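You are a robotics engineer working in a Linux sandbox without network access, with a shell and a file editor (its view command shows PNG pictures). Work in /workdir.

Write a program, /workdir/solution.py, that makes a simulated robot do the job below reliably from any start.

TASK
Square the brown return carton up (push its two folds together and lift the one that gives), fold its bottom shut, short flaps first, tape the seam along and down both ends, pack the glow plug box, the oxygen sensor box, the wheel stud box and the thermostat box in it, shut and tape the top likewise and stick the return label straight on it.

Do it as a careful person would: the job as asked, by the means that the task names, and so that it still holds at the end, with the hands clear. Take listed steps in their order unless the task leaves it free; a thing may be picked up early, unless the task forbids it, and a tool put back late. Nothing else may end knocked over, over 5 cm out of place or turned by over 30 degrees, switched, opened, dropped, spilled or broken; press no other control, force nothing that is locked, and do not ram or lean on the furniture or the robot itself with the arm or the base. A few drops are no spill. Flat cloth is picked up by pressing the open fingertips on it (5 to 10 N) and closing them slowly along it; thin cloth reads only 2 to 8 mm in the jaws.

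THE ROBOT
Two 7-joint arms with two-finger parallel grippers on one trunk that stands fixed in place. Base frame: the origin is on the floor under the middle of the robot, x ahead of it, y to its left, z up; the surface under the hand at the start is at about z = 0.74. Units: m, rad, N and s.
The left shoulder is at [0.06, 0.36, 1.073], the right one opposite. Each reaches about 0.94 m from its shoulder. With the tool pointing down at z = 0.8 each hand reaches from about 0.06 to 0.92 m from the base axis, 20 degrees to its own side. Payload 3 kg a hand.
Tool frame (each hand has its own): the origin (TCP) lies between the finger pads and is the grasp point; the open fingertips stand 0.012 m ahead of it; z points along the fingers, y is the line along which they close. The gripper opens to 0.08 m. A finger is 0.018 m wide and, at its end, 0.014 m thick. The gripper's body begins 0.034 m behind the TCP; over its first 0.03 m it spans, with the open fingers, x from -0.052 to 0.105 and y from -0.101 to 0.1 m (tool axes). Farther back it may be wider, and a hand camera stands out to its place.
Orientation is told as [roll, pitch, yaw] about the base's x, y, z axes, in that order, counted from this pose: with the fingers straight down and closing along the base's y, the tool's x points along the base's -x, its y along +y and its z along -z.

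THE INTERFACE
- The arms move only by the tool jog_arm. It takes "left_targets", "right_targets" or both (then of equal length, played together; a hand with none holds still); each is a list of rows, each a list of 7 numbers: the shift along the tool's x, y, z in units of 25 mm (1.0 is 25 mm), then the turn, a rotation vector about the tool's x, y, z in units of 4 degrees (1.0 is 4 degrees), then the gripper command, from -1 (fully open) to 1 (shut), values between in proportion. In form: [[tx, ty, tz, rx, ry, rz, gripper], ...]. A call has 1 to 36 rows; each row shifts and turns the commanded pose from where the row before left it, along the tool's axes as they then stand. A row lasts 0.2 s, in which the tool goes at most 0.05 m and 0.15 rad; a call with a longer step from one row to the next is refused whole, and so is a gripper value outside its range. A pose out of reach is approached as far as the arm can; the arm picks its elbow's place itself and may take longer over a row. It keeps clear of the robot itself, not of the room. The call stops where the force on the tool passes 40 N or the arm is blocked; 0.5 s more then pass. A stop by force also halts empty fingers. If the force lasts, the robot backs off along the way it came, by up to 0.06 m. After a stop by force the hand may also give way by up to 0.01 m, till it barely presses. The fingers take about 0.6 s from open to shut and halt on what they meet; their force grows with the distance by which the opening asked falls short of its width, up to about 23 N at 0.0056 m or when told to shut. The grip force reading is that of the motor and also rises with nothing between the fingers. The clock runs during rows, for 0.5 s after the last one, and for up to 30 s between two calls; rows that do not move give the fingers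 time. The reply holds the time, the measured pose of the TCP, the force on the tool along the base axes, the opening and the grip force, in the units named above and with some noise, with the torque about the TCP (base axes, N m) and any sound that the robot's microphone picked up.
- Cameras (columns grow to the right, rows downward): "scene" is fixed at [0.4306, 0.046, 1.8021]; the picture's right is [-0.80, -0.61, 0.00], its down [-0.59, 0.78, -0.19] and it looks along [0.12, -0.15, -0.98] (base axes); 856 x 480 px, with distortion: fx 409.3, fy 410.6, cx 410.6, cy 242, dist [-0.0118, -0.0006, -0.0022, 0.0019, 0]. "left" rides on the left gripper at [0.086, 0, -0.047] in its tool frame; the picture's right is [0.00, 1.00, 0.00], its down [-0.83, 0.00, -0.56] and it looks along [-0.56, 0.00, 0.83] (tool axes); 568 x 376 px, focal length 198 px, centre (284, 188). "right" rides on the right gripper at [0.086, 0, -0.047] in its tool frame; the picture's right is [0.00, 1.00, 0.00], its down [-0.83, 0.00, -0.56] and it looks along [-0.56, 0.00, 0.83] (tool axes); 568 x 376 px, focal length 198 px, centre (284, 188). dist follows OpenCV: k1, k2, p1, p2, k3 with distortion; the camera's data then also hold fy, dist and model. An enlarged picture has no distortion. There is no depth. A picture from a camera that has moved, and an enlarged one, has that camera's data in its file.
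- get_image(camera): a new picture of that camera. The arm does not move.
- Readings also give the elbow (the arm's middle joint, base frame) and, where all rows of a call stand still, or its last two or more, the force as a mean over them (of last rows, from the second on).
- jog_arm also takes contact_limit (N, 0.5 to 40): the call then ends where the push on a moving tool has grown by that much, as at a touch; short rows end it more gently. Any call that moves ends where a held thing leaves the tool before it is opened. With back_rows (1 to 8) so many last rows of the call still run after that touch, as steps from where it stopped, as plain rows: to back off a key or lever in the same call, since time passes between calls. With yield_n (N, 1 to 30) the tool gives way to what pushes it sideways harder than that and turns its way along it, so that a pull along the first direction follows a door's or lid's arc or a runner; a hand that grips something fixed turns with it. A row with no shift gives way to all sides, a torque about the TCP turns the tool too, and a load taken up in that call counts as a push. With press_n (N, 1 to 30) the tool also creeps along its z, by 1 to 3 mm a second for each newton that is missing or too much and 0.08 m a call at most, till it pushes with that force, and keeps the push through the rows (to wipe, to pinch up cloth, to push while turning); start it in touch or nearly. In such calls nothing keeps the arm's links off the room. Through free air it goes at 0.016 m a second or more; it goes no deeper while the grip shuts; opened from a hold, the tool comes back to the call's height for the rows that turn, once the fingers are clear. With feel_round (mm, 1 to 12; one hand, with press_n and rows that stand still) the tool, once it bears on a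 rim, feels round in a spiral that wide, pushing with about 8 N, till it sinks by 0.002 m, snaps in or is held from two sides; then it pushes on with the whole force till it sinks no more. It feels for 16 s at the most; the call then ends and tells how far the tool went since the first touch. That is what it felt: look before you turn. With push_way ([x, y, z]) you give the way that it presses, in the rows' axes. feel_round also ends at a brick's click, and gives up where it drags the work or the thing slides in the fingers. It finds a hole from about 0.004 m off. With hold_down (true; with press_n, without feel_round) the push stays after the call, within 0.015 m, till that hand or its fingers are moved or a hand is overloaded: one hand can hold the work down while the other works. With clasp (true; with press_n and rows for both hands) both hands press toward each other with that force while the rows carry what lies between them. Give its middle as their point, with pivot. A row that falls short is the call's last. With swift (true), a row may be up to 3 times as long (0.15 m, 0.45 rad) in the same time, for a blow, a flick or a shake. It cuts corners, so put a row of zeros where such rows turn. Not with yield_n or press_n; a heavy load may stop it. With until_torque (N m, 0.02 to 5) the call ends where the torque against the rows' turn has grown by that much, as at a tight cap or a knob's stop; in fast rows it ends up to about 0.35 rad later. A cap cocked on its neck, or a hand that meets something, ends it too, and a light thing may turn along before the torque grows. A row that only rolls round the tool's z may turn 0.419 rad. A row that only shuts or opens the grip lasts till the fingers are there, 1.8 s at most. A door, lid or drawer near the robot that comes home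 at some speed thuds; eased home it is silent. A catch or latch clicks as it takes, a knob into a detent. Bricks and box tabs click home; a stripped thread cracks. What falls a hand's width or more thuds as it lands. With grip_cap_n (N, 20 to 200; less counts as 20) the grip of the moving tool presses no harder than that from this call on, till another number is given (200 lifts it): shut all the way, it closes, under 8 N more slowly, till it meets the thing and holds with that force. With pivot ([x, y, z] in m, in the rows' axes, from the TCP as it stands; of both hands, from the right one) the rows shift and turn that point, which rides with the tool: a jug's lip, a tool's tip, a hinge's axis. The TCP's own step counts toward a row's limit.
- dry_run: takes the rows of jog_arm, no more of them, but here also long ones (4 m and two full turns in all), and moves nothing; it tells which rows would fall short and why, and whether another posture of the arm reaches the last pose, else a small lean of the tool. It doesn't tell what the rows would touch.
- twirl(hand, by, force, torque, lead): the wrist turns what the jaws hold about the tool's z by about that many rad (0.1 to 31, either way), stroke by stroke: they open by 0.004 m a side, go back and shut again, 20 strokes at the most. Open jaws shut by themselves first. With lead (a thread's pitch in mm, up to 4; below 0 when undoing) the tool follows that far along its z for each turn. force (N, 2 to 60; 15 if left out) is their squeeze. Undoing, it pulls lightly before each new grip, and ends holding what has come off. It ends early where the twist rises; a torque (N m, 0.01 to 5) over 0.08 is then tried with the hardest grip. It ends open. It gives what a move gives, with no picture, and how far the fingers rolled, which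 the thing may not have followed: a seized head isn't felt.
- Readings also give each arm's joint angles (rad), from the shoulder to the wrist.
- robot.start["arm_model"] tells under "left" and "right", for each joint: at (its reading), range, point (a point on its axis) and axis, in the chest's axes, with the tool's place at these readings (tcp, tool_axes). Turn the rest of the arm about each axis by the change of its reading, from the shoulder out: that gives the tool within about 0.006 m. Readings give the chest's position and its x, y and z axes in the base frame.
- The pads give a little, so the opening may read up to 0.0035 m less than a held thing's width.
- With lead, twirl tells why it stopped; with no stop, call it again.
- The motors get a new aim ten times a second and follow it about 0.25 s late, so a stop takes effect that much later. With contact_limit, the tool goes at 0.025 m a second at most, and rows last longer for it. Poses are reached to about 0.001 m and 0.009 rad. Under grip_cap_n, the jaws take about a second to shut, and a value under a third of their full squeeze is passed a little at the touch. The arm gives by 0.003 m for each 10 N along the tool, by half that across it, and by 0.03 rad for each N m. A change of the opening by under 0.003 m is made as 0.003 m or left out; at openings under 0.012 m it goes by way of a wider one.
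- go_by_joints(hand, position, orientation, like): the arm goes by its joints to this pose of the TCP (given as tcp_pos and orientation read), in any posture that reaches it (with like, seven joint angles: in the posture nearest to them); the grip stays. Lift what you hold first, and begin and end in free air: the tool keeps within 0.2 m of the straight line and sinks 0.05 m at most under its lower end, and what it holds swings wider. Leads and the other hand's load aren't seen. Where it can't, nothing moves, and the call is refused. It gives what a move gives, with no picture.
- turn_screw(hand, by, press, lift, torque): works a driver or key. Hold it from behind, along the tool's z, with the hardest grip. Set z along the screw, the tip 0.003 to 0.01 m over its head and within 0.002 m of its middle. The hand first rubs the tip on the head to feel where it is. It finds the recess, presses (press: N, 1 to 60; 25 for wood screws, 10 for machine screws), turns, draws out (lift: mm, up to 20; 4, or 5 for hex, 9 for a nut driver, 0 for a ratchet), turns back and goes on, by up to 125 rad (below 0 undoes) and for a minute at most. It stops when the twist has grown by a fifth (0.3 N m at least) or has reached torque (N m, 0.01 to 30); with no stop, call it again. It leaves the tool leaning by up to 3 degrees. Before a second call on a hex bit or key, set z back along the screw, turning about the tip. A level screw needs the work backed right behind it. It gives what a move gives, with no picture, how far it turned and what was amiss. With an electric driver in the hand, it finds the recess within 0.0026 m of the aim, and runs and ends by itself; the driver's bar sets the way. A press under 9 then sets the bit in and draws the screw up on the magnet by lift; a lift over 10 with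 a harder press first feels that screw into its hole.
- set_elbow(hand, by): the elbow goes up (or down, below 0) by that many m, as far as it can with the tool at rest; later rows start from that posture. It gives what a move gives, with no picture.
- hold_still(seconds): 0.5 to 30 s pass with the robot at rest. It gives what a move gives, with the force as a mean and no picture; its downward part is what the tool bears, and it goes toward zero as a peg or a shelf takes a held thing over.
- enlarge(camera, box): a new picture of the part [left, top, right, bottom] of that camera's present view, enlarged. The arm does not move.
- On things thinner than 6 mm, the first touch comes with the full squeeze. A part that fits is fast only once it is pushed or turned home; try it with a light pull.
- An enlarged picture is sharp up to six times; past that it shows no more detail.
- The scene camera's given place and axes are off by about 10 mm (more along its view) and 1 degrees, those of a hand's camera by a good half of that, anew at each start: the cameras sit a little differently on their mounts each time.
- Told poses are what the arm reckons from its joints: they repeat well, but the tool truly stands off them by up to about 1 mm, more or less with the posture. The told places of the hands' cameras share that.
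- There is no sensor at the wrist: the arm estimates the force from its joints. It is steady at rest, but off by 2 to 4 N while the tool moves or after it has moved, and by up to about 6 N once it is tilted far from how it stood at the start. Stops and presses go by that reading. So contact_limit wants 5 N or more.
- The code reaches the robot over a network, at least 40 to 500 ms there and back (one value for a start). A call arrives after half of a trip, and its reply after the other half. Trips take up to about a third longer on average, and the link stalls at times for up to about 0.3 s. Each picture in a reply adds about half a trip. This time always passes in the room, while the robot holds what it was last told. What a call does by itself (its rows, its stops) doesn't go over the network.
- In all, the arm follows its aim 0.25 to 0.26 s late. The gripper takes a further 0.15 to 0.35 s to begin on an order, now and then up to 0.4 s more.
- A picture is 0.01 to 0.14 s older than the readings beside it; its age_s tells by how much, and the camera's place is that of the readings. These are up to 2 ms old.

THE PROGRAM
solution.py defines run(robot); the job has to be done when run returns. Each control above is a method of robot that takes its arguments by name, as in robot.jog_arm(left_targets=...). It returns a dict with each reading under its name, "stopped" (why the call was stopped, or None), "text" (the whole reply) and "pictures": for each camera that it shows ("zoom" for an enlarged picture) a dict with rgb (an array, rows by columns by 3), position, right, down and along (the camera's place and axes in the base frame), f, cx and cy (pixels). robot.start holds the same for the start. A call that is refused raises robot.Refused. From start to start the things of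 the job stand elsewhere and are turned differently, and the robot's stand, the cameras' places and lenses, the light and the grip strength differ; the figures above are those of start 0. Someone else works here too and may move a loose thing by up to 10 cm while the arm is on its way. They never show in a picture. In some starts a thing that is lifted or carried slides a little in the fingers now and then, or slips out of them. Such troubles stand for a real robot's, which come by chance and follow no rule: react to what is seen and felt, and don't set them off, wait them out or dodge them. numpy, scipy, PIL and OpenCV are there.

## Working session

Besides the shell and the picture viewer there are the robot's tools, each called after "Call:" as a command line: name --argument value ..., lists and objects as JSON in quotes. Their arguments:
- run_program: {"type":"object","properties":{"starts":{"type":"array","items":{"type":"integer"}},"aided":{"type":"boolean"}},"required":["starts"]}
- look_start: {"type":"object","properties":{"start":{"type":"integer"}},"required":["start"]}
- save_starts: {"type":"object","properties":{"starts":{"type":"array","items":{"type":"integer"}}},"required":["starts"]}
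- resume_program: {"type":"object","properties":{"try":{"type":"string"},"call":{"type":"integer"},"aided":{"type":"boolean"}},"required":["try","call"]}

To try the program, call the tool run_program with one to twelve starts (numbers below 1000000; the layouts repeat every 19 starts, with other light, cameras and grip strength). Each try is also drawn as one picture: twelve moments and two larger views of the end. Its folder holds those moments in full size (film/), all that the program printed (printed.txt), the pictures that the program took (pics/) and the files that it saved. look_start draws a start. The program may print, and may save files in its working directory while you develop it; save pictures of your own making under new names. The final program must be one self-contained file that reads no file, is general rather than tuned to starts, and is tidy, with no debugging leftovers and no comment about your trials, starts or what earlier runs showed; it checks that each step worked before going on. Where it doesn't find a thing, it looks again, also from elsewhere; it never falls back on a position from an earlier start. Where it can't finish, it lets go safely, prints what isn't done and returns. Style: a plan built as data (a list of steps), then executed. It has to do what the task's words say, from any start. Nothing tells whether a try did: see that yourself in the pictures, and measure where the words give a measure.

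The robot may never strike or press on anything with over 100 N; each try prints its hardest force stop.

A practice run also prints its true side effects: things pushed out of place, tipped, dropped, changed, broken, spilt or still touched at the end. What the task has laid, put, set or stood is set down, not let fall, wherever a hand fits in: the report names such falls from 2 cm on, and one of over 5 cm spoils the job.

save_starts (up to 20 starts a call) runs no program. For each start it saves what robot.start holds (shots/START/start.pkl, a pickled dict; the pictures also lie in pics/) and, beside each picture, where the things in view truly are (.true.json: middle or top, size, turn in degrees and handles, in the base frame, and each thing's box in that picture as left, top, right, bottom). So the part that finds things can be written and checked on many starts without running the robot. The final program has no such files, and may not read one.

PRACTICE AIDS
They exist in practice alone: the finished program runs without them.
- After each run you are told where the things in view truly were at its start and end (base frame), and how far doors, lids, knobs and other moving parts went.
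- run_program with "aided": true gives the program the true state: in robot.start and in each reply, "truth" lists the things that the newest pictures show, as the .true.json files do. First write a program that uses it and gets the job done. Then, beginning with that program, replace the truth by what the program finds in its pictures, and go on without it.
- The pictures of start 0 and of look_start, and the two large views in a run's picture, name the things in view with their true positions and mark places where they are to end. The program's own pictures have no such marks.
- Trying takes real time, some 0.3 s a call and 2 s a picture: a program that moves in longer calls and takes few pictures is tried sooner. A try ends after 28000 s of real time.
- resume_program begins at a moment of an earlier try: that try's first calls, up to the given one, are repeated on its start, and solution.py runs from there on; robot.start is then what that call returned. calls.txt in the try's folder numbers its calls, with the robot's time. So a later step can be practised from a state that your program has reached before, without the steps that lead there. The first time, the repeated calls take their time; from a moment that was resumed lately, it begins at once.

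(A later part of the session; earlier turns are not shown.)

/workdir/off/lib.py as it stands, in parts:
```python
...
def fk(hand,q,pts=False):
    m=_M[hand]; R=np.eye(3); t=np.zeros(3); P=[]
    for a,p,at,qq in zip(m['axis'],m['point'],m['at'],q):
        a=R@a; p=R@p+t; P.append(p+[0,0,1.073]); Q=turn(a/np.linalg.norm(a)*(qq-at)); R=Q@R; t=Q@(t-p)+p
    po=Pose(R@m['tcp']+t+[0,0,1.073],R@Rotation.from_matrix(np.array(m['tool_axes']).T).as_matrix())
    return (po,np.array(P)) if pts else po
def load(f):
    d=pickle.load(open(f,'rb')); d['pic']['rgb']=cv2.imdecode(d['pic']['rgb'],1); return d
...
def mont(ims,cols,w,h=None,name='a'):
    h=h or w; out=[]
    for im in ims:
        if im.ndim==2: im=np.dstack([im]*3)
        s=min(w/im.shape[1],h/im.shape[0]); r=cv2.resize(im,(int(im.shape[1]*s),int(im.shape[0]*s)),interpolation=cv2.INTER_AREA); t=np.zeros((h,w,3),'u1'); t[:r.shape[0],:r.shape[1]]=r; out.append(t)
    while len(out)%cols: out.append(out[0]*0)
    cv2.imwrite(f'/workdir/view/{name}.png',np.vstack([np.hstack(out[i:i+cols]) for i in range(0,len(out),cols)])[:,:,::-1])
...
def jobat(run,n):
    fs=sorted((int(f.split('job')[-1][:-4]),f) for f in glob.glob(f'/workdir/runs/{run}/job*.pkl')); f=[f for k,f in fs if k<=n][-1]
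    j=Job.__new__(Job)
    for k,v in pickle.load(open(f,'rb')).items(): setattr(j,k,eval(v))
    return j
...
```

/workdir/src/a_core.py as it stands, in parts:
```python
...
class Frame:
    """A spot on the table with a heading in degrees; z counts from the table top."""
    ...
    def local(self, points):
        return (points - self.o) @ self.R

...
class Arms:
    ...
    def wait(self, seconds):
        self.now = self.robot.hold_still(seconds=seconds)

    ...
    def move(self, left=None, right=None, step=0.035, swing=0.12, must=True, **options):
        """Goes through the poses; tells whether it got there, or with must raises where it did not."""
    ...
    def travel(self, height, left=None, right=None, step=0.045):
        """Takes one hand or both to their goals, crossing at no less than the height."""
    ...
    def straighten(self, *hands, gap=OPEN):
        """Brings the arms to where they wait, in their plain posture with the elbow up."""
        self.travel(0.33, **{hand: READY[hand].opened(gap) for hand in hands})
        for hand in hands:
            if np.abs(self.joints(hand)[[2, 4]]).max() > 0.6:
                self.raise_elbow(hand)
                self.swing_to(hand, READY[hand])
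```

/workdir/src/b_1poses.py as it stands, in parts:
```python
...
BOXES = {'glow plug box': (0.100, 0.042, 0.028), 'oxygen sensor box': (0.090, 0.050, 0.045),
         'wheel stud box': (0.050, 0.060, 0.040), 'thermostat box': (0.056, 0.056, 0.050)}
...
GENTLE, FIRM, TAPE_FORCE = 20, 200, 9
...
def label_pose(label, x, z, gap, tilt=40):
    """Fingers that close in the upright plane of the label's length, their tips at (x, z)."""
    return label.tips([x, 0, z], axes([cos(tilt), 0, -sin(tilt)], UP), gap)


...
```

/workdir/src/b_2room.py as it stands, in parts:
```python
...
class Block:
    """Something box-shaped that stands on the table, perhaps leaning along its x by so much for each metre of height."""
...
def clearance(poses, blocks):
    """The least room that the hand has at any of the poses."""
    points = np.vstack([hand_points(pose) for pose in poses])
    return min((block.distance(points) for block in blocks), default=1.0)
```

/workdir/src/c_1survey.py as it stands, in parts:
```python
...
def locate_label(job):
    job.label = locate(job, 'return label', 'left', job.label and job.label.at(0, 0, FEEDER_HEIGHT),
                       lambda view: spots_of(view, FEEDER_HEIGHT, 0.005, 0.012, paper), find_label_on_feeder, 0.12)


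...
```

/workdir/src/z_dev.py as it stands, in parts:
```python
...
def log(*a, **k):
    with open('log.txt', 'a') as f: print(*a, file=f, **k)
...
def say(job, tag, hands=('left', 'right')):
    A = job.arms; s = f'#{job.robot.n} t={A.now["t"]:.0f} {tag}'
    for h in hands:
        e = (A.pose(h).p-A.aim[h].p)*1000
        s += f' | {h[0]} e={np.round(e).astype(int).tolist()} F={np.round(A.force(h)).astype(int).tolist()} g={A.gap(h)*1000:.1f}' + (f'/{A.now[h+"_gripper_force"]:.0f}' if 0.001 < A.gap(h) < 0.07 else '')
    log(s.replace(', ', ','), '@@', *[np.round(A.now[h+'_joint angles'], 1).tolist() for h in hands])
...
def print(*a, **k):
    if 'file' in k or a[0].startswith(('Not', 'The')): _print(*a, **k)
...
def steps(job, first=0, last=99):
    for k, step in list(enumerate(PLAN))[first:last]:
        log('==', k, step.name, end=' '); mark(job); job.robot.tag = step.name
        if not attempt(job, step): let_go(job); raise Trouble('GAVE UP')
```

```bash
cd /workdir; cat >> off/lib.py <<'E'
def segs(hand,q):
    po,P=fk(hand,q,True); z=po.R[:,2]
    return {'upper':(P[0],P[2]),'elbow':(P[2],P[3]),'fore':(P[3],P[4]),'wrist':(P[4],po.p-z*0.207),'j7':(po.p-z*0.25,po.p-z*0.1),'palm':(po.p-z*0.06+po.R[:,1]*0.08,po.p-z*0.06-po.R[:,1]*0.08),'cam':(po.p-z*0.065,po.p-z*0.065+po.R[:,0]*0.09)}
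def segd(a,b):
    t=np.linspace(0,1,25)[:,None]; A=a[0]+(a[1]-a[0])*t; B=b[0]+(b[1]-b[0])*t
    return np.linalg.norm(A[:,None]-B[None],axis=2).min()
def nearest(ql,qr,n=4):
    L,R=segs('left',ql),segs('right',qr)
    return sorted((round(segd(a,b),3),i,j) for i,a in L.items() for j,b in R.items())[:n]
E
cat > off/g2.py <<'E'
exec(open('/workdir/off/lib.py').read())
for run,n in (('095_start141',499),('095_start154',435),('095_start157',464),('095_start158',71)):
    d=pickle.load(open(f'/workdir/runs/{run}/p{n:04d}.pkl','rb'))
    print(run,nearest(d['left_joint angles'],d['right_joint angles']),d['left_elbow'],d['right_elbow'],d['left_joint angles'],d['right_joint angles'])
E
python3 off/g2.py; dev/LL 200 158 | sed -n '/== 3/,/== 4/p' | cut -c1-200; dev/LL 200 156 | sed -n '/== 18/,$p' | cut -c1-200 | head -30; dev/LL 200 145 | sed -n '/== 12/,$p' | cut -c1-200 | head
```

```text
095_start141 [(np.float64(0.096), 'j7', 'fore'), (np.float64(0.113), 'palm', 'palm'), (np.float64(0.113), 'wrist', 'fore'), (np.float64(0.128), 'cam', 'palm')] [0.2949, 0.1943, 1.2281] [0.3511, -0.2761, 1.1949] [0.503, 0.838, 0.403, 1.45, -0.438, 0.906, 1.19] [0.37, 0.946, -0.335, 1.187, 0.653, 1.447, -1.749]
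095_start154 [(np.float64(0.072), 'j7', 'fore'), (np.float64(0.102), 'wrist', 'fore'), (np.float64(0.125), 'palm', 'palm'), (np.float64(0.14), 'cam', 'palm')] [0.3199, 0.1941, 1.1801] [0.3412, -0.2711, 1.2142] [0.372, 1.054, 0.819, 1.318, -0.853, 1.094, 1.45] [0.452, 0.901, -0.538, 1.361, 0.719, 1.576, -1.862]
095_start157 [(np.float64(0.07), 'j7', 'fore'), (np.float64(0.101), 'wrist', 'fore'), (np.float64(0.123), 'palm', 'palm'), (np.float64(0.139), 'cam', 'palm')] [0.277, 0.17, 1.2259] [0.3379, -0.264, 1.2139] [0.602, 0.848, 0.422, 1.44, -0.457, 0.929, 1.354] [0.473, 0.897, -0.524, 1.374, 0.7, 1.604, -1.85]
095_start158 [(np.float64(0.172), 'j7', 'wrist'), (np.float64(0.172), 'wrist', 'wrist'), (np.float64(0.173), 'j7', 'fore'), (np.float64(0.173), 'wrist', 'fore')] [0.234, 0.1401, 1.2411] [0.229, -0.339, 1.3522] [0.85, 0.778, 0.178, 1.754, -0.227, 0.66, -0.337] [0.216, 0.295, -0.19, 2.8, 0.356, 0.054, -1.958]
== 3 square the carton up @ 46 t=31.9
#53 t=44 grip | l e=[-1,0,-1] F=[-2,0,0] g=52.4/17
#57 t=51 set down | l e=[0,1,0] F=[-1,0,-1] g=52.4/17
#70   !jog_arm stopped in row 1 (left hand): the arm was blocked (arm near the other arm)
TROUBLE a move was cut short: stopped in row 1 (left hand): the arm was blocked (arm near the other arm); the commanded pose is now the measured one
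#72   S trouble70 carton=[404,-193,742]/-86/0 glow=[305,76,754]/74/0 red=[464,-588,769]/5/0 wheel=[359,182,760]/-179/0
#74   !jog_arm left hand out of reach, approached as far as the arm can: row 6 (row 6: the arm would meet the other arm; short by 0.012 m and 0.0 rad)
#75   !dry_run left hand would fall short: row 1, 2 (row 1: the arm would meet the other arm; short by 0.205 m and 0.0 rad; another posture of the arm reaches the last pose)
   by joints left
#76   !jog_arm left hand out of reach, approached as far as the arm can: row 1 (row 1: the arm would meet the other arm; short by 0.043 m and 0.0 rad)
#99 t=105 press [0.013 0.01 ] | l e=[1,0,6] F=[-4,4,10] g=0.0 | r e=[1,0,5] F=[-3,-1,14] g=0.0
[ 11  -2 -10  -1][ 5 -3 -4 -1][ 4 -3 -4  0][ 2 -2 -3 -1][ 3  0 -5 -1][ 7  2 -5  0][11  8 -8  0][12  8 -8  5][ 6  0 -5  1]#126 t=148 hook0.005 | l e=[2,1,2] F=[0,3,0] g=0.0 | r e=[1,-1,4] F=[-5,-6,14] 
#128 t=153 over | r e=[1,0,0] F=[1,0,2] g=0.0
#134   tube: [-79. -32.] -4 skew 2 err [42. -6.] -0.0 | lw=89 fits ['*0.978']
== 4 stand it bottom up @ 137 t=172.4
== 18 stick the label on @ 537 t=1029.3
#546 t=1046 label | l e=[-4,-4,2] F=[-2,-4,10] g=2.5/36
#564 t=1079 dab 9.5 | l e=[-1,-5,9] F=[6,-12,27] g=0.0 | r e=[1,-1,4] F=[-2,-2,12] g=0.0
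#566   !jog_arm stopped in row 4 (left hand): F passed its limit at 40 N 
TROUBLE a move was cut short: stopped in row 4 (left hand): the force on the tool passed its limit at 40 N (the readings are from after the stop); the commanded pose is now the measured one
#568   S trouble566 btf=90 carton=[96,2,52]/-87/90 ftf=90 ltf=90 lw=88 red=[54,-450,29]/8/0 rtf=90
TROUBLE the carton does not have the shape that it should
  fits [('top taped', 0.791), ('top taped', 0.791), ('top taped', 0.798), ('top taped', 0.798), ('top taped', 0.793), ('top taped', 0.793), ('top taped', 0.956), ('top taped', 0.956)] #585   top taped
#596   S trouble594 btf=90 carton=[96,2,52]/-87/90 ftf=90 ltf=90 rtf=90
TROUBLE the carton does not have the shape that it should
  fits [('top taped', 0.79), ('top taped', 0.79), ('top taped', 0.795), ('top taped', 0.795), ('top taped', 0.785), ('top taped', 0.785), ('top taped', 0.966), ('top taped', 0.966)] #607   top taped: 
#618   S trouble616 btf=90 carton=[96,2,52]/-87/90 ftf=90 ltf=90 rtf=90
TROUBLE the carton does not have the shape that it should
  fits [('top taped', 0.792), ('top taped', 0.792), ('top taped', 0.797), ('top taped', 0.797), ('top taped', 0.786), ('top taped', 0.786), ('top taped', 0.964), ('top taped', 0.964)] #629   top taped
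#640   S trouble638 btf=90 carton=[96,2,52]/-87/90 ftf=90 ltf=90 rtf=90
TROUBLE the carton does not have the shape that it should
  fits [('top taped', 0.799), ('top taped', 0.799), ('top taped', 0.795), ('top taped', 0.795), ('top taped', 0.784), ('top taped', 0.784), ('top taped', 0.958), ('top taped', 0.958)] #651   top taped
ef script(job): steps(job)
RuntimeError: TIRED

#662   S fail btf=90 carton=[96,2,52]/-87/90 ftf=90 ltf=90 rtf=90
END 662 t=1230
== 12 pack the oxygen sensor box @ 356 t=652.0
#359   see oxygen sensor box hover room 15 FACE err [-3. -3.] 0
#363 t=664 grip | l e=[1,-2,0] F=[0,0,0] g=48.8/17
TROUBLE the fingers did not get a proper hold
#365   S trouble363 bbf=90 btf=-53 carton=[86,4,52]/-82/90 fbf=90 ftf=-42 glow=[-3,70,21]/-173/0 lbf=90 ltf=-44 lw=88
#369   !jog_arm heard: thud
TROUBLE the carton does not have the shape that it should
  fits [('top wide open', 0.986), ('top wide open', 0.986), ('top wide open', 0.974), ('top wide open', 0.974), ('top wide open', 0.978), ('top wide open', 0.978), ('top wide open', 0.983), ('top wide
#391   S trouble389 btf=-53 carton=[86,4,52]/-82/90 ftf=-42 glow=[-3,70,21]/-173/0 ltf=-44 rtf=-46
TROUBLE the carton does not have the shape that it should
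```

```bash
cd /workdir; cat > off/g3.py <<'E'
exec(open('/workdir/off/lib.py').read())
ims=[]
for run,lo,hi in (('095_start140',568,595),('095_start156',537,569)):
    for f in sorted(glob.glob(f'/workdir/runs/{run}/p0*.pkl')):
        n=int(f[-8:-4])
        if lo<=n<=hi:
            d=load(f); ims.append(d['pic']['rgb']); print(run,n,d['kw'],{k:(t.get('centre') or t.get('top'),t.get('yaw'),t.get('tilt')) for k,t in d['all'].items() if 'label' in k})
    j=jobat(run,hi); print(j.label.o,j.label.yaw,j.carton.o,j.carton.yaw)
mont(ims,4,400,270)
E
python3 off/g3.py; sed -n '537,566p' runs/095_start156/calls.txt | tr '\n' ';'
```

```text
095_start140 571 {'camera': 'left'} {'return label': ([0.632, 0.117, 0.815], -69.0, 0), 'label feeder': ([0.656, 0.126, 0.777], -69.0, 0)}
095_start140 572 {'camera': 'left', 'box': [201, 61, 363, 223]} {'return label': ([0.632, 0.117, 0.815], -69.0, 0), 'label feeder': ([0.656, 0.126, 0.777], -69.0, 0)}
095_start140 584 {'camera': 'right'} {'return label': ([0.517, -0.256, 0.921], -172.0, 51), 'label feeder': ([0.656, 0.126, 0.777], -69.0, 0)}
095_start140 585 {'camera': 'left'} {'return label': ([0.517, -0.256, 0.921], -172.0, 51), 'label feeder': ([0.656, 0.126, 0.777], -69.0, 0)}
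[0.63 0.12 0.74] 21.55776193720814 [ 0.55 -0.23  0.74] 7.797552251992725
095_start156 540 {'camera': 'left'} {'return label': ([0.722, 0.003, 0.815], -74.0, 0), 'label feeder': ([0.747, 0.01, 0.777], -74.0, 0)}
095_start156 541 {'camera': 'left', 'box': [210, 70, 360, 219]} {'return label': ([0.722, 0.003, 0.815], -74.0, 0), 'label feeder': ([0.747, 0.01, 0.777], -74.0, 0)}
095_start156 553 {'camera': 'right'} {'return label': ([0.536, -0.233, 0.913], -171.0, 51), 'label feeder': ([0.75, 0.01, 0.777], -74.0, 0)}
095_start156 554 {'camera': 'left'} {'return label': ([0.536, -0.233, 0.913], -171.0, 51), 'label feeder': ([0.75, 0.01, 0.777], -74.0, 0)}
095_start156 567 {'camera': 'scene'} {'return label': ([0.533, -0.215, 0.845], -171.0, 0), 'label feeder': ([0.75, 0.01, 0.777], -74.0, 0)}
095_start156 568 {'camera': 'scene', 'box': [68, 94, 741, 472]} {'return label': ([0.533, -0.215, 0.845], -171.0, 0), 'label feeder': ([0.75, 0.01, 0.777], -74.0, 0)}
[0.72 0.   0.74] 15.763918024932707 [ 0.57 -0.2   0.74] 8.931478479380221
537 1029.3 s jog_arm;538 1029.5 s dry_run;539 1034.7 s jog_arm;540 1035.0 s get_image;541 1035.5 s enlarge;542 1036.0 s dry_run;543 1039.5 s jog_arm;544 1042.4 s jog_arm;545 1043.9 s jog_arm;546 1045.7 s jog_arm;547 1048.9 s jog_arm;548 1051.3 s jog_arm;549 1051.5 s dry_run;550 1056.1 s jog_arm;551 1056.3 s dry_run;552 1059.8 s jog_arm;553 1060.1 s get_image;554 1060.5 s get_image;555 1062.2 s jog_arm;556 1066.0 s jog_arm;557 1066.2 s dry_run;558 1071.5 s jog_arm;559 1074.1 s jog_arm;560 1075.1 s jog_arm;561 1076.1 s jog_arm;562 1077.0 s jog_arm;563 1078.0 s jog_arm;564 1078.9 s jog_arm;565 1080.4 s jog_arm;566 1082.0 s jog_arm;
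```

View /workdir/view/a.png

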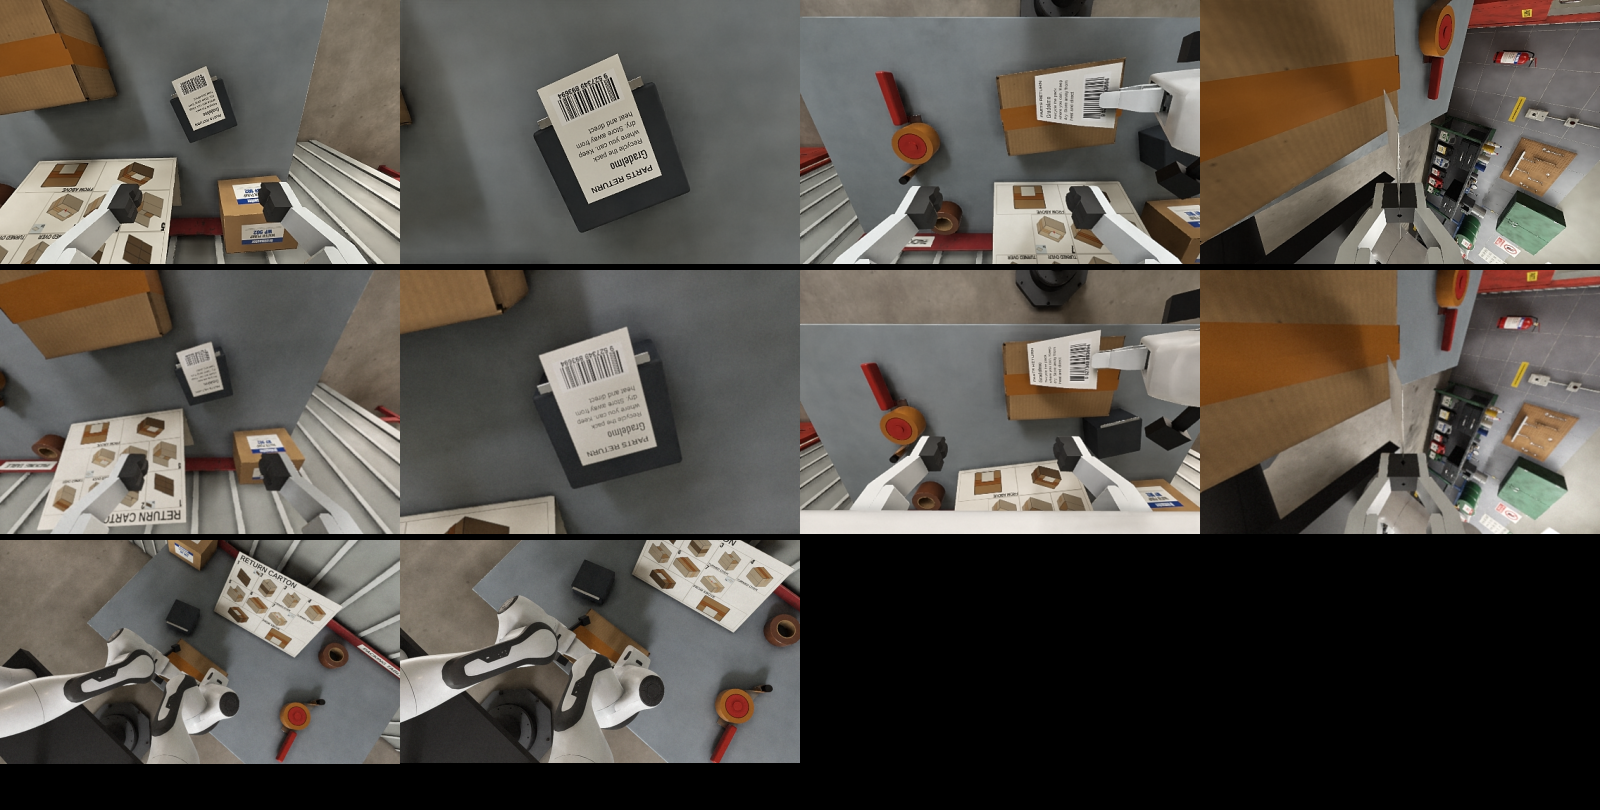

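```bash
cd /workdir; cat > off/g3.py <<'E'
exec(open('/workdir/off/lib.py').read())
d=load('/workdir/runs/095_start156/p0567.pkl')
for k in d:
    if k.startswith(('left','right')): print(k,d[k])
print(nearest(d['left_joint angles'],d['right_joint angles']))
print(fk('left',d['left_joint angles'],True)[1])
for k,t in d['all'].items():
    if 'now' not in t: print(k,t)
ims=[]
for n in (553,554): 
    im=load(f'/workdir/runs/095_start156/p{n:04d}.pkl')['pic']['rgb']; ims.append(im)
ims.append(cv2.resize(load('/workdir/runs/095_start156/p0568.pkl')['pic']['rgb'],None,fx=1,fy=1))
for f in sorted(glob.glob('/workdir/runs/095_start156/p05[89]*.pkl'))[:3]: ims.append(load(f)['pic']['rgb'])
mont(ims,3,600,400)
E
python3 off/g3.py; grep -E "^#(564|546)" runs/095_start156/log.txt; grep -E "^#(577|595)" runs/095_start140/log.txt
```

```text
left_tcp_pos [0.5203, -0.1538, 0.8826]
left_orientation [0.826, -0.009, -2.983]
left_wrist_force [2.8, 0.5, -1.4]
left_ft_torque [-0.39, 0.38, -0.36]
left_finger_gap 0.014
left_gripper_force 0.1
left_joint angles [-1.576, -0.766, 2.276, 1.925, 1.941, 0.829, -3.534]
left_elbow [0.1239, 0.1029, 1.2632]
right_tcp_pos [0.5382, -0.2513, 0.86]
right_orientation [0.002, -0.381, 1.723]
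right_wrist_force [1.3, -0.9, 1.0]
right_ft_torque [0.13, -0.02, 0.06]
right_finger_gap 0.0
right_gripper_force 27.5
right_joint angles [-0.246, 0.246, 0.396, 2.403, 0.538, 0.585, -2.046]
right_elbow [0.214, -0.3661, 1.3609]
left joints allow a turn about the tool's z of [0.175, -5.585]
[(np.float64(0.129), 'palm', 'cam'), (np.float64(0.13), 'palm', 'j7'), (np.float64(0.13), 'palm', 'palm'), (np.float64(0.17), 'cam', 'palm')]
[[ 0.06  0.36  1.07]
 [ 0.06  0.36  1.07]
 [ 0.06  0.14  1.3 ]
 [ 0.12  0.1   1.26]
 [ 0.42 -0.04  1.05]
 [ 0.42 -0.04  1.05]
 [ 0.51 -0.08  0.95]]
carton {'name': 'brown return carton', 'centre': [0.667, -0.181, 0.792], 'size': [0.24, 0.101, 0.004], 'yaw': -87.0, 'tilt': 90, 'foot_top_z': [0.742, 0.843]}
glow plug box {'name': 'glow plug box', 'centre': [0.564, -0.13, 0.761], 'size': [0.1, 0.042, 0.028], 'yaw': -174.0, 'tilt': 0, 'foot_top_z': [0.747, 0.775]}
carton inside {'name': 'brown return carton inside', 'top': [0.58, -0.185, 0.748], 'size': [0.228, 0.158], 'yaw': -87.0}
oxygen sensor box {'name': 'oxygen sensor box', 'centre': [0.573, -0.273, 0.77], 'size': [0.09, 0.05, 0.045], 'yaw': 16.0, 'tilt': 0, 'foot_top_z': [0.747, 0.792]}
wheel stud box {'name': 'wheel stud box', 'centre': [0.554, -0.184, 0.763], 'size': [0.05, 0.06, 0.04], 'yaw': -88.0, 'tilt': 0, 'foot_top_z': [0.743, 0.783]}
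thermostat box {'name': 'thermostat box', 'centre': [0.624, -0.179, 0.768], 'size': [0.056, 0.056, 0.05], 'yaw': 3.0, 'tilt': 0, 'foot_top_z': [0.743, 0.793]}
return label {'name': 'return label', 'centre': [0.533, -0.215, 0.845], 'size': [0.076, 0.114, 0.0], 'yaw': -171.0, 'tilt': 0, 'foot_top_z': [0.845, 0.845]}
label feeder {'name': 'label feeder', 'centre': [0.75, 0.01, 0.777], 'size': [0.12, 0.118, 0.075], 'yaw': -74.0, 'tilt': 0, 'foot_top_z': [0.74, 0.815]}
water pump box {'name': 'water pump box', 'centre': [1.06, 0.22, 0.805], 'size': [0.19, 0.14, 0.13], 'yaw': -85.0, 'tilt': 0, 'foot_top_z': [0.74, 0.87]}
red tape gun {'name': 'red tape gun', 'centre': [0.696, -0.634, 0.769], 'size': [0.307, 0.125, 0.058], 'yaw': 8.0, 'tilt': 0, 'foot_top_z': [0.74, 0.798], 'handles': [[0.606, -0.664, 0.769]]}
parcel tape roll {'name': 'parcel tape roll', 'centre': [1.05, -0.6, 0.764], 'size': [0.108, 0.108, 0.048], 'yaw': -90.0, 'tilt': 0, 'foot_top_z': [0.74, 0.788]}
#546 t=1046 label | l e=[-4,-4,2] F=[-2,-4,10] g=2.5/36 @@ [-1.6, -1.2, 2.2, 1.8, 0.1, 0.1, -0.3]
#564 t=1079 dab 9.5 | l e=[-1,-5,9] F=[6,-12,27] g=0.0 | r e=[1,-1,4] F=[-2,-2,12] g=0.0 @@ [-1.6, -0.8, 2.3, 1.9, 1.9, 0.8, -3.5] [-0.2, 0.2, 0.4, 2.4, 0.5, 0.6, -2.0]
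#577 t=1054 label | l e=[2,2,6] F=[0,1,16] g=0.3 @@ [-0.2, 0.7, 0.8, 2.2, -1.9, 1.1, 0.8]
#595 t=1085 dab 8.7 | l e=[2,1,-2] F=[-2,0,3] g=0.3 | r e=[0,1,3] F=[-1,1,9] g=0.0 @@ [-0.2, 1.2, 1.0, 1.8, -1.5, 0.1, -1.4] [-0.1, 0.2, 0.2, 2.5, 0.6, 0.6, -2.2]
```

View /workdir/view/a.png

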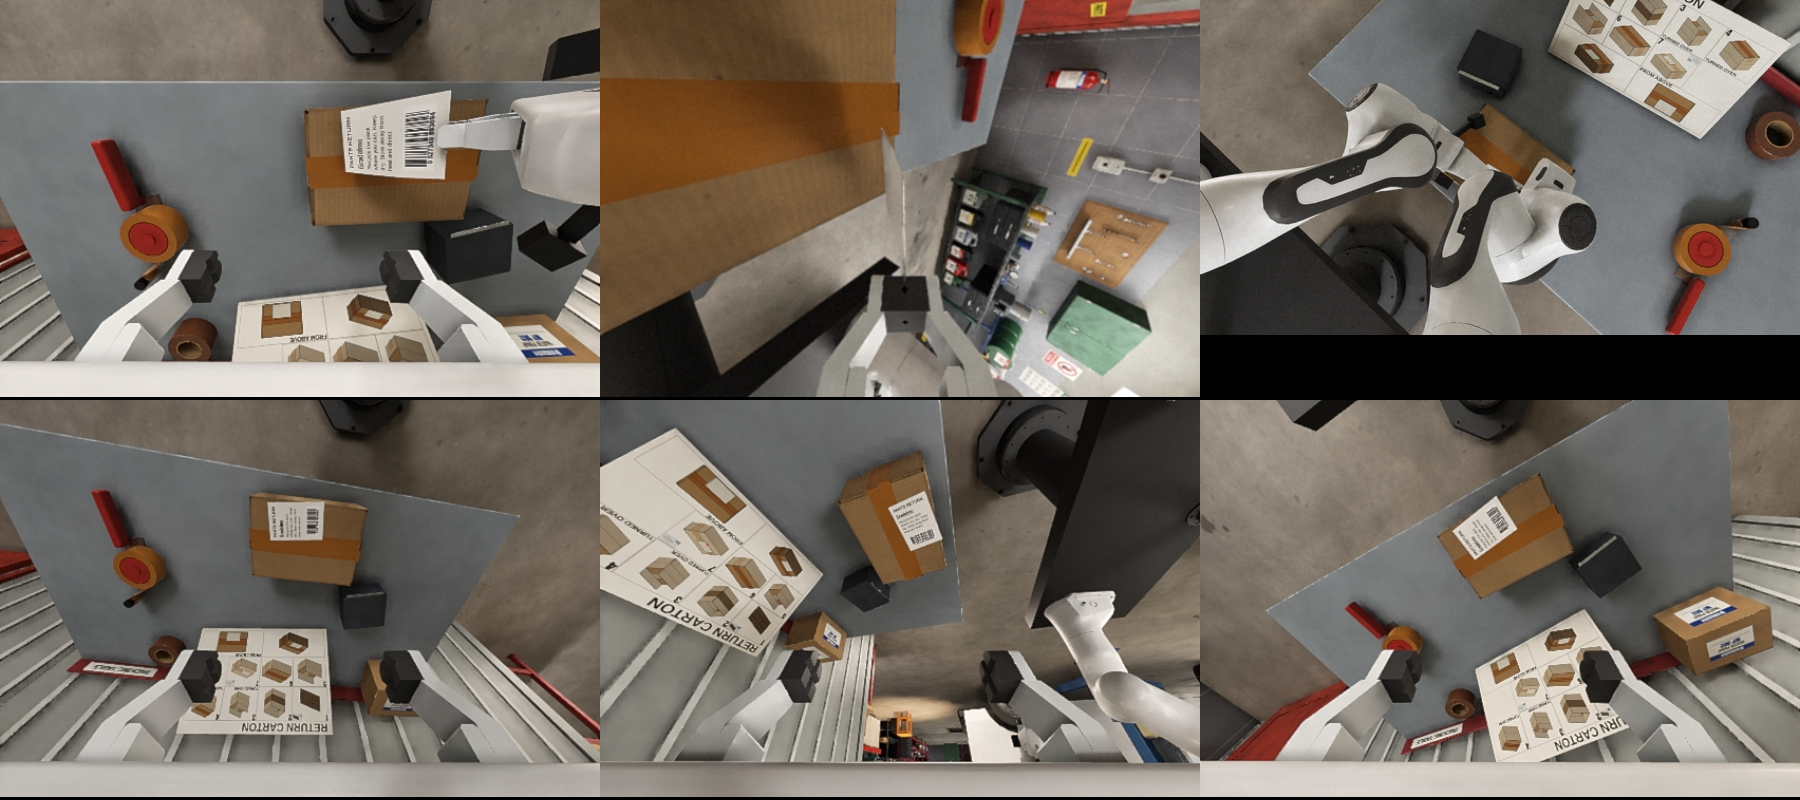

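```bash
cd /workdir/src; cat > t6.py <<'E'
def script(job):
    steps(job, 0, 1)
    arms = job.arms
    locate_label(job); label = job.label
    arms.straighten('left')
    job.robot.tag = 'label'
    def shot(tag):
        say(job, tag, ['left']); job.robot.enlarge(camera='left', box=[150, 130, 420, 330]); t = job.robot.truth
        log('   ', np.round(label.local(np.array(t['return label']['centre']))*1000), t['return label']['tilt'], np.round(label.local(np.array(t['label feeder']['centre']))*1000))
    arms.travel(0.25, left=label_pose(label, -0.10, 0.2, 0.024))
    arms.move(left=label_pose(label, -0.07, 0.082, 0.024), step=0.02); shot('before')
    arms.move(left=label_pose(label, -0.040, 0.075, 0.024), step=0.008); shot('in')
    arms.move(left=[label_pose(label, -0.040, z, gap) for z, gap in ((0.076, 0.012), (0.078, 0.0), (0.080, 0.0), (0.082, 0.0), (0.082, 0.0))], grip_cap_n=FIRM); shot('shut')
    arms.wait(1); shot('waited')
    arms.move(left=label_pose(label, -0.05, 0.095, 0.0), step=0.005); shot('peel')
    arms.move(left=label_pose(label, -0.06, 0.13, 0.0), step=0.005); shot('peel2')
    arms.move(left=label_pose(label, -0.06, 0.22, 0.0), step=0.012); shot('up')
E
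./B t6.py
```

```text
(no output)
```

Call:
run_program --starts '[140,156,141]' --aided true

```text
start 140: the program ran to its end; ended at 35 s after 34 calls; force stops 1, the hardest at 40 N; side effects: none; picture: runs/096_start140/film.png
truly, at the start (base frame, m): brown return carton middle [0.631, -0.091, 0.742], turned -91.0 degrees; glow plug box middle [0.407, -0.154, 0.754], turned 36.0 degrees; brown return carton inside top [0.586, -0.09, 0.828], turned -91.0 degrees; oxygen sensor box middle [0.484, 0.095, 0.762], turned -94.0 degrees; wheel stud box middle [0.397, 0.2, 0.76], turned -68.0 degrees; thermostat box middle [0.423, -0.03, 0.765], turned -48.0 degrees; return label middle [0.632, 0.117, 0.815], turned -69.0 degrees; brown return carton back bottom flap middle [0.533, -0.259, 0.752], turned to 0.0 degrees (shut 90.0, open 0.0); label feeder middle [0.656, 0.126, 0.777], turned -69.0 degrees; brown return carton back wall middle [0.627, -0.261, 0.752], turned to 178.0 degrees (shut 90.0, open 0.0); brown return carton back top flap middle [0.721, -0.263, 0.752], turned to 0.0 degrees (shut 90.0, open 0.0); brown return carton front bottom flap middle [0.537, -0.089, 0.742], turned to 0.0 degrees (shut 90.0, open 0.0); brown return carton left bottom flap middle [0.542, -0.054, 0.749], turned to 0.0 degrees (shut 90.0, open 0.0); brown return carton left wall middle [0.632, -0.056, 0.749], turned to 2.0 degrees (shut 90.0, open 0.0); brown return carton front top flap middle [0.725, -0.093, 0.742], turned to 0.0 degrees (shut 90.0, open 0.0); brown return carton left top flap middle [0.722, -0.058, 0.749], turned to 0.0 degrees (shut 90.0, open 0.0)
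truly, at the end (base frame, m): glow plug box middle [0.407, -0.154, 0.754], turned 36.0 degrees; brown return carton inside top [0.586, -0.09, 0.828], turned -91.0 degrees; oxygen sensor box middle [0.484, 0.094, 0.762], turned -95.0 degrees; wheel stud box middle [0.397, 0.2, 0.76], turned -68.0 degrees; thermostat box middle [0.423, -0.03, 0.765], turned -48.0 degrees; return label middle [0.632, 0.117, 0.815], turned -69.0 degrees; label feeder middle [0.656, 0.126, 0.777], turned -69.0 degrees; brown return carton left bottom flap middle [0.542, -0.054, 0.749], turned to 0.0 degrees (shut 90.0, open 0.0); brown return carton left wall middle [0.632, -0.056, 0.749], turned to 2.0 degrees (shut 90.0, open 0.0); brown return carton front bottom flap middle [0.537, -0.089, 0.742], turned to 0.0 degrees (shut 90.0, open 0.0); brown return carton left top flap middle [0.722, -0.058, 0.749], turned to 0.0 degrees (shut 90.0, open 0.0); brown return carton front top flap middle [0.725, -0.093, 0.742], turned to 0.0 degrees (shut 90.0, open 0.0); brown return carton back bottom flap middle [0.533, -0.259, 0.752], turned to 0.0 degrees (shut 90.0, open 0.0); brown return carton back wall middle [0.627, -0.261, 0.752], turned to 178.0 degrees (shut 90.0, open 0.0); brown return carton right bottom flap middle [0.537, -0.294, 0.745], turned to -0.0 degrees (shut 90.0, open 0.0); brown return carton back top flap middle [0.721, -0.263, 0.752], turned to 0.0 degrees (shut 90.0, open 0.0)
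truly, parts that move: brown return carton back bottom flap turns from 90 (shut) to 0 (open) degrees: 0 at the start, 0 to 0 on the way, 0 at the end; brown return carton back wall turns from 90 (shut) to 0 (open) degrees: 178 at the start, 178 to 178 on the way, 178 at the end; brown return carton back top flap turns from 90 (shut) to 0 (open) degrees: 0 at the start, 0 to 0 on the way, 0 at the end; brown return carton front bottom flap turns from 90 (shut) to 0 (open) degrees: 0 at the start, 0 to 0 on the way, 0 at the end; brown return carton left bottom flap turns from 90 (shut) to 0 (open) degrees: 0 at the start, 0 to 0 on the way, 0 at the end; brown return carton left wall turns from 90 (shut) to 0 (open) degrees: 2 at the start, 2 to 2 on the way, 2 at the end; brown return carton front top flap turns from 90 (shut) to 0 (open) degrees: 0 at the start, 0 to 0 on the way, 0 at the end; brown return carton left top flap turns from 90 (shut) to 0 (open) degrees: 0 at the start, 0 to 0 on the way, 0 at the end

start 156: the program ran to its end; ended at 38 s after 34 calls; force stops 1, the hardest at 40 N; side effects: none; picture: runs/096_start156/film.png
truly, at the start (base frame, m): brown return carton middle [0.552, -0.264, 0.742], turned -87.0 degrees; glow plug box middle [0.521, 0.25, 0.754], turned -32.0 degrees; brown return carton inside top [0.507, -0.266, 0.828], turned -87.0 degrees; oxygen sensor box middle [0.6, 0.103, 0.762], turned 95.0 degrees; wheel stud box middle [0.697, 0.169, 0.76], turned 36.0 degrees; thermostat box middle [0.586, -0.064, 0.765], turned -24.0 degrees; return label middle [0.722, 0.003, 0.815], turned -74.0 degrees; brown return carton back bottom flap middle [0.466, -0.438, 0.752], turned to 0.0 degrees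 (shut 90.0, open 0.0); brown return carton front bottom flap middle [0.458, -0.268, 0.742], turned to 0.0 degrees (shut 90.0, open 0.0); brown return carton left bottom flap middle [0.46, -0.233, 0.749], turned to 0.0 degrees (shut 90.0, open 0.0); label feeder middle [0.747, 0.01, 0.777], turned -74.0 degrees; brown return carton back wall middle [0.56, -0.433, 0.752], turned to 178.0 degrees (shut 90.0, open 0.0); brown return carton left wall middle [0.55, -0.229, 0.749], turned to 2.0 degrees (shut 90.0, open 0.0); brown return carton back top flap middle [0.653, -0.429, 0.752], turned to 0.0 degrees (shut 90.0, open 0.0); brown return carton front top flap middle [0.645, -0.259, 0.742], turned to 0.0 degrees (shut 90.0, open 0.0); brown return carton left top flap middle [0.64, -0.224, 0.749], turned to 0.0 degrees (shut 90.0, open 0.0)
truly, at the end (base frame, m): brown return carton middle [0.552, -0.264, 0.742], turned -87.0 degrees; glow plug box middle [0.521, 0.25, 0.754], turned -32.0 degrees; brown return carton inside top [0.507, -0.266, 0.828], turned -87.0 degrees; oxygen sensor box middle [0.6, 0.103, 0.762], turned 95.0 degrees; wheel stud box middle [0.697, 0.169, 0.76], turned 36.0 degrees; thermostat box middle [0.586, -0.064, 0.765], turned -24.0 degrees; return label middle [0.722, 0.003, 0.815], turned -74.0 degrees; label feeder middle [0.747, 0.01, 0.777], turned -74.0 degrees; brown return carton left top flap middle [0.64, -0.224, 0.749], turned to 0.0 degrees (shut 90.0, open 0.0); brown return carton left wall middle [0.55, -0.229, 0.749], turned to 2.0 degrees (shut 90.0, open 0.0); brown return carton front top flap middle [0.645, -0.259, 0.742], turned to 0.0 degrees (shut 90.0, open 0.0); brown return carton left bottom flap middle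 [0.46, -0.233, 0.749], turned to 0.0 degrees (shut 90.0, open 0.0); brown return carton front bottom flap middle [0.458, -0.268, 0.742], turned to 0.0 degrees (shut 90.0, open 0.0); brown return carton back bottom flap middle [0.466, -0.438, 0.752], turned to 0.0 degrees (shut 90.0, open 0.0); brown return carton back top flap middle [0.653, -0.429, 0.752], turned to 0.0 degrees (shut 90.0, open 0.0); leaflet middle [1.006, -0.258, 0.873], turned -81.0 degrees
truly, parts that move: brown return carton back bottom flap turns from 90 (shut) to 0 (open) degrees: 0 at the start, 0 to 0 on the way, 0 at the end; brown return carton front bottom flap turns from 90 (shut) to 0 (open) degrees: 0 at the start, 0 to 0 on the way, 0 at the end; brown return carton left bottom flap turns from 90 (shut) to 0 (open) degrees: 0 at the start, 0 to 0 on the way, 0 at the end; brown return carton back wall turns from 90 (shut) to 0 (open) degrees: 178 at the start, 178 to 178 on the way, 178 at the end; brown return carton left wall turns from 90 (shut) to 0 (open) degrees: 2 at the start, 2 to 2 on the way, 2 at the end; brown return carton back top flap turns from 90 (shut) to 0 (open) degrees: 0 at the start, 0 to 0 on the way, 0 at the end; brown return carton front top flap turns from 90 (shut) to 0 (open) degrees: 0 at the start, 0 to 0 on the way, 0 at the end; brown return carton left top flap turns from 90 (shut) to 0 (open) degrees: 0 at the start, 0 to 0 on the way, 0 at the end

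start 141: the program ran to its end; ended at 38 s after 36 calls; force stops 1, the hardest at 55 N; side effects: none; picture: runs/096_start141/film.png
truly, at the start (base frame, m): glow plug box middle [0.603, 0.112, 0.754], turned -115.0 degrees; brown return carton inside top [0.698, -0.164, 0.828], turned -93.0 degrees; oxygen sensor box middle [0.635, 0.235, 0.762], turned -16.0 degrees; wheel stud box middle [0.738, 0.109, 0.76], turned 43.0 degrees; thermostat box middle [0.726, 0.011, 0.765], turned -116.0 degrees; return label middle [0.874, 0.045, 0.815], turned -105.0 degrees; brown return carton back bottom flap middle [0.64, -0.331, 0.752], turned to 0.0 degrees (shut 90.0, open 0.0); brown return carton front bottom flap middle [0.649, -0.161, 0.742], turned to 0.0 degrees (shut 90.0, open 0.0); brown return carton left bottom flap middle [0.654, -0.126, 0.749], turned to 0.0 degrees (shut 90.0, open 0.0); brown return carton back wall middle [0.734, -0.336, 0.752], turned to 178.0 degrees (shut 90.0, open 0.0); brown return carton left wall middle [0.744, -0.131, 0.749], turned to 2.0 degrees (shut 90.0, open 0.0)
truly, at the end (base frame, m): brown return carton middle [0.742, -0.166, 0.742], turned -93.0 degrees; glow plug box middle [0.603, 0.112, 0.754], turned -115.0 degrees; brown return carton inside top [0.698, -0.164, 0.828], turned -93.0 degrees; oxygen sensor box middle [0.635, 0.235, 0.762], turned -16.0 degrees; wheel stud box middle [0.731, 0.109, 0.76], turned 40.0 degrees; thermostat box middle [0.726, 0.011, 0.765], turned -116.0 degrees; return label middle [0.874, 0.045, 0.815], turned -105.0 degrees; label feeder middle [0.9, 0.039, 0.777], turned -105.0 degrees; brown return carton left top flap middle [0.834, -0.136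, 0.749], turned to 0.0 degrees (shut 90.0, open 0.0); brown return carton left wall middle [0.744, -0.131, 0.749], turned to 2.0 degrees (shut 90.0, open 0.0); brown return carton front top flap middle [0.836, -0.171, 0.742], turned to 0.0 degrees (shut 90.0, open 0.0); brown return carton left bottom flap middle [0.654, -0.126, 0.749], turned to 0.0 degrees (shut 90.0, open 0.0); brown return carton front bottom flap middle [0.649, -0.161, 0.742], turned to 0.0 degrees (shut 90.0, open 0.0); water pump box middle [1.16, 0.27, 0.805], turned -85.0 degrees; brown return carton back top flap middle [0.827, -0.341, 0.752], turned to 0.0 degrees (shut 90.0, open 0.0); brown return carton back wall middle [0.734, -0.336, 0.752], turned to 178.0 degrees (shut 90.0, open 0.0)
truly, parts that move: brown return carton back bottom flap turns from 90 (shut) to 0 (open) degrees: 0 at the start, 0 to 0 on the way, 0 at the end; brown return carton front bottom flap turns from 90 (shut) to 0 (open) degrees: 0 at the start, 0 to 0 on the way, 0 at the end; brown return carton left bottom flap turns from 90 (shut) to 0 (open) degrees: 0 at the start, 0 to 0 on the way, 0 at the end; brown return carton back wall turns from 90 (shut) to 0 (open) degrees: 178 at the start, 178 to 178 on the way, 178 at the end; brown return carton left wall turns from 90 (shut) to 0 (open) degrees: 2 at the start, 2 to 2 on the way, 2 at the end; brown return carton back top flap turns from 90 (shut) to 0 (open) degrees: 0 at the start, 0 to 0 on the way, 0 at the end; brown return carton left top flap turns from 90 (shut) to 0 (open) degrees: 0 at the start, 0 to 0 on the way, 0 at the end; brown return carton front top flap turns from 90 (shut) to 0 (open) degrees: 0 at the start, 0 to 0 on the way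, 0 at the end
```

```bash
cd /workdir; cat >> off/lib.py <<'E'
import json
def truth(s):
    T={}
    for f in glob.glob(f'/workdir/shots/{s}/pics/*.true.json'):
        j=json.load(open(f)); j=j if isinstance(j,list) else j.get('things') or j.get('truth')
        for t in j: T[t['name']]=t
    return T
E
cat > off/g4.py <<'E'
exec(open('/workdir/off/lib.py').read())
for s in range(19):
    T=truth(s)
    for k in (114,133,95):
        if s+k in range(100,140): T={**truth(s+k),**T}
    t=T['return label']; L=Frame(t['centre'],t['yaw']+90)
    B=[Block(Frame(T[n]['centre'],T[n]['yaw']),T[n]['size']) for n in BOXES if n in T]
    g=T.get('red tape gun')
    print(s,len(B),L.o[:2],L.yaw,round(clearance([label_pose(L,x,0.075,0.024) for x in(-0.04,-0.07,-0.1)],B),3), g and (g['centre'],g['yaw']), T.get('parcel tape roll',{}).get('centre'))
E
python3 off/g4.py
```

```text
0 4 [0.7 0.1] 0.0 0.001 ([0.613, -0.588, 0.769], 5.0) None
1 4 [0.81 0.2 ] 0.0 -0.002 ([0.714, -0.488, 0.769], 5.0) None
2 4 [0.69 0.11] -7.0 -0.001 None None
3 4 [0.64 0.03] 16.0 -0.005 None None
4 4 [0.72 0.  ] 16.0 -0.018 None None
5 4 [0.73 0.14] -27.0 0.001 ([0.727, -0.577, 0.769], 8.0) None
6 4 [0.56 0.1 ] 0.0 -0.014 ([0.463, -0.588, 0.769], 5.0) None
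7 4 [0.63 0.12] 21.0 -0.015 None None
8 4 [0.87 0.04] -15.0 -0.013 None None
9 4 [0.7  0.14] 0.0 0.012 None None
10 4 [0.83 0.09] 2.0 -0.003 None None
11 4 [0.69 0.08] -28.0 -0.012 ([0.633, -0.507, 0.769], 32.0) None
12 4 [0.79 0.  ] -26.0 -0.0 None None
13 4 [0.85 0.11] 4.0 -0.007 None None
14 4 [0.74 0.14] -10.0 -0.006 ([0.691, -0.468, 0.769], 24.0) None
15 4 [0.78 0.01] -9.0 -0.007 None None
16 4 [0.77 0.08] 16.0 -0.018 None None
17 4 [0.82 0.01] -15.0 0.003 ([0.718, -0.598, 0.769], 0.0) None
18 4 [0.83 0.09] -27.0 -0.018 None None
```

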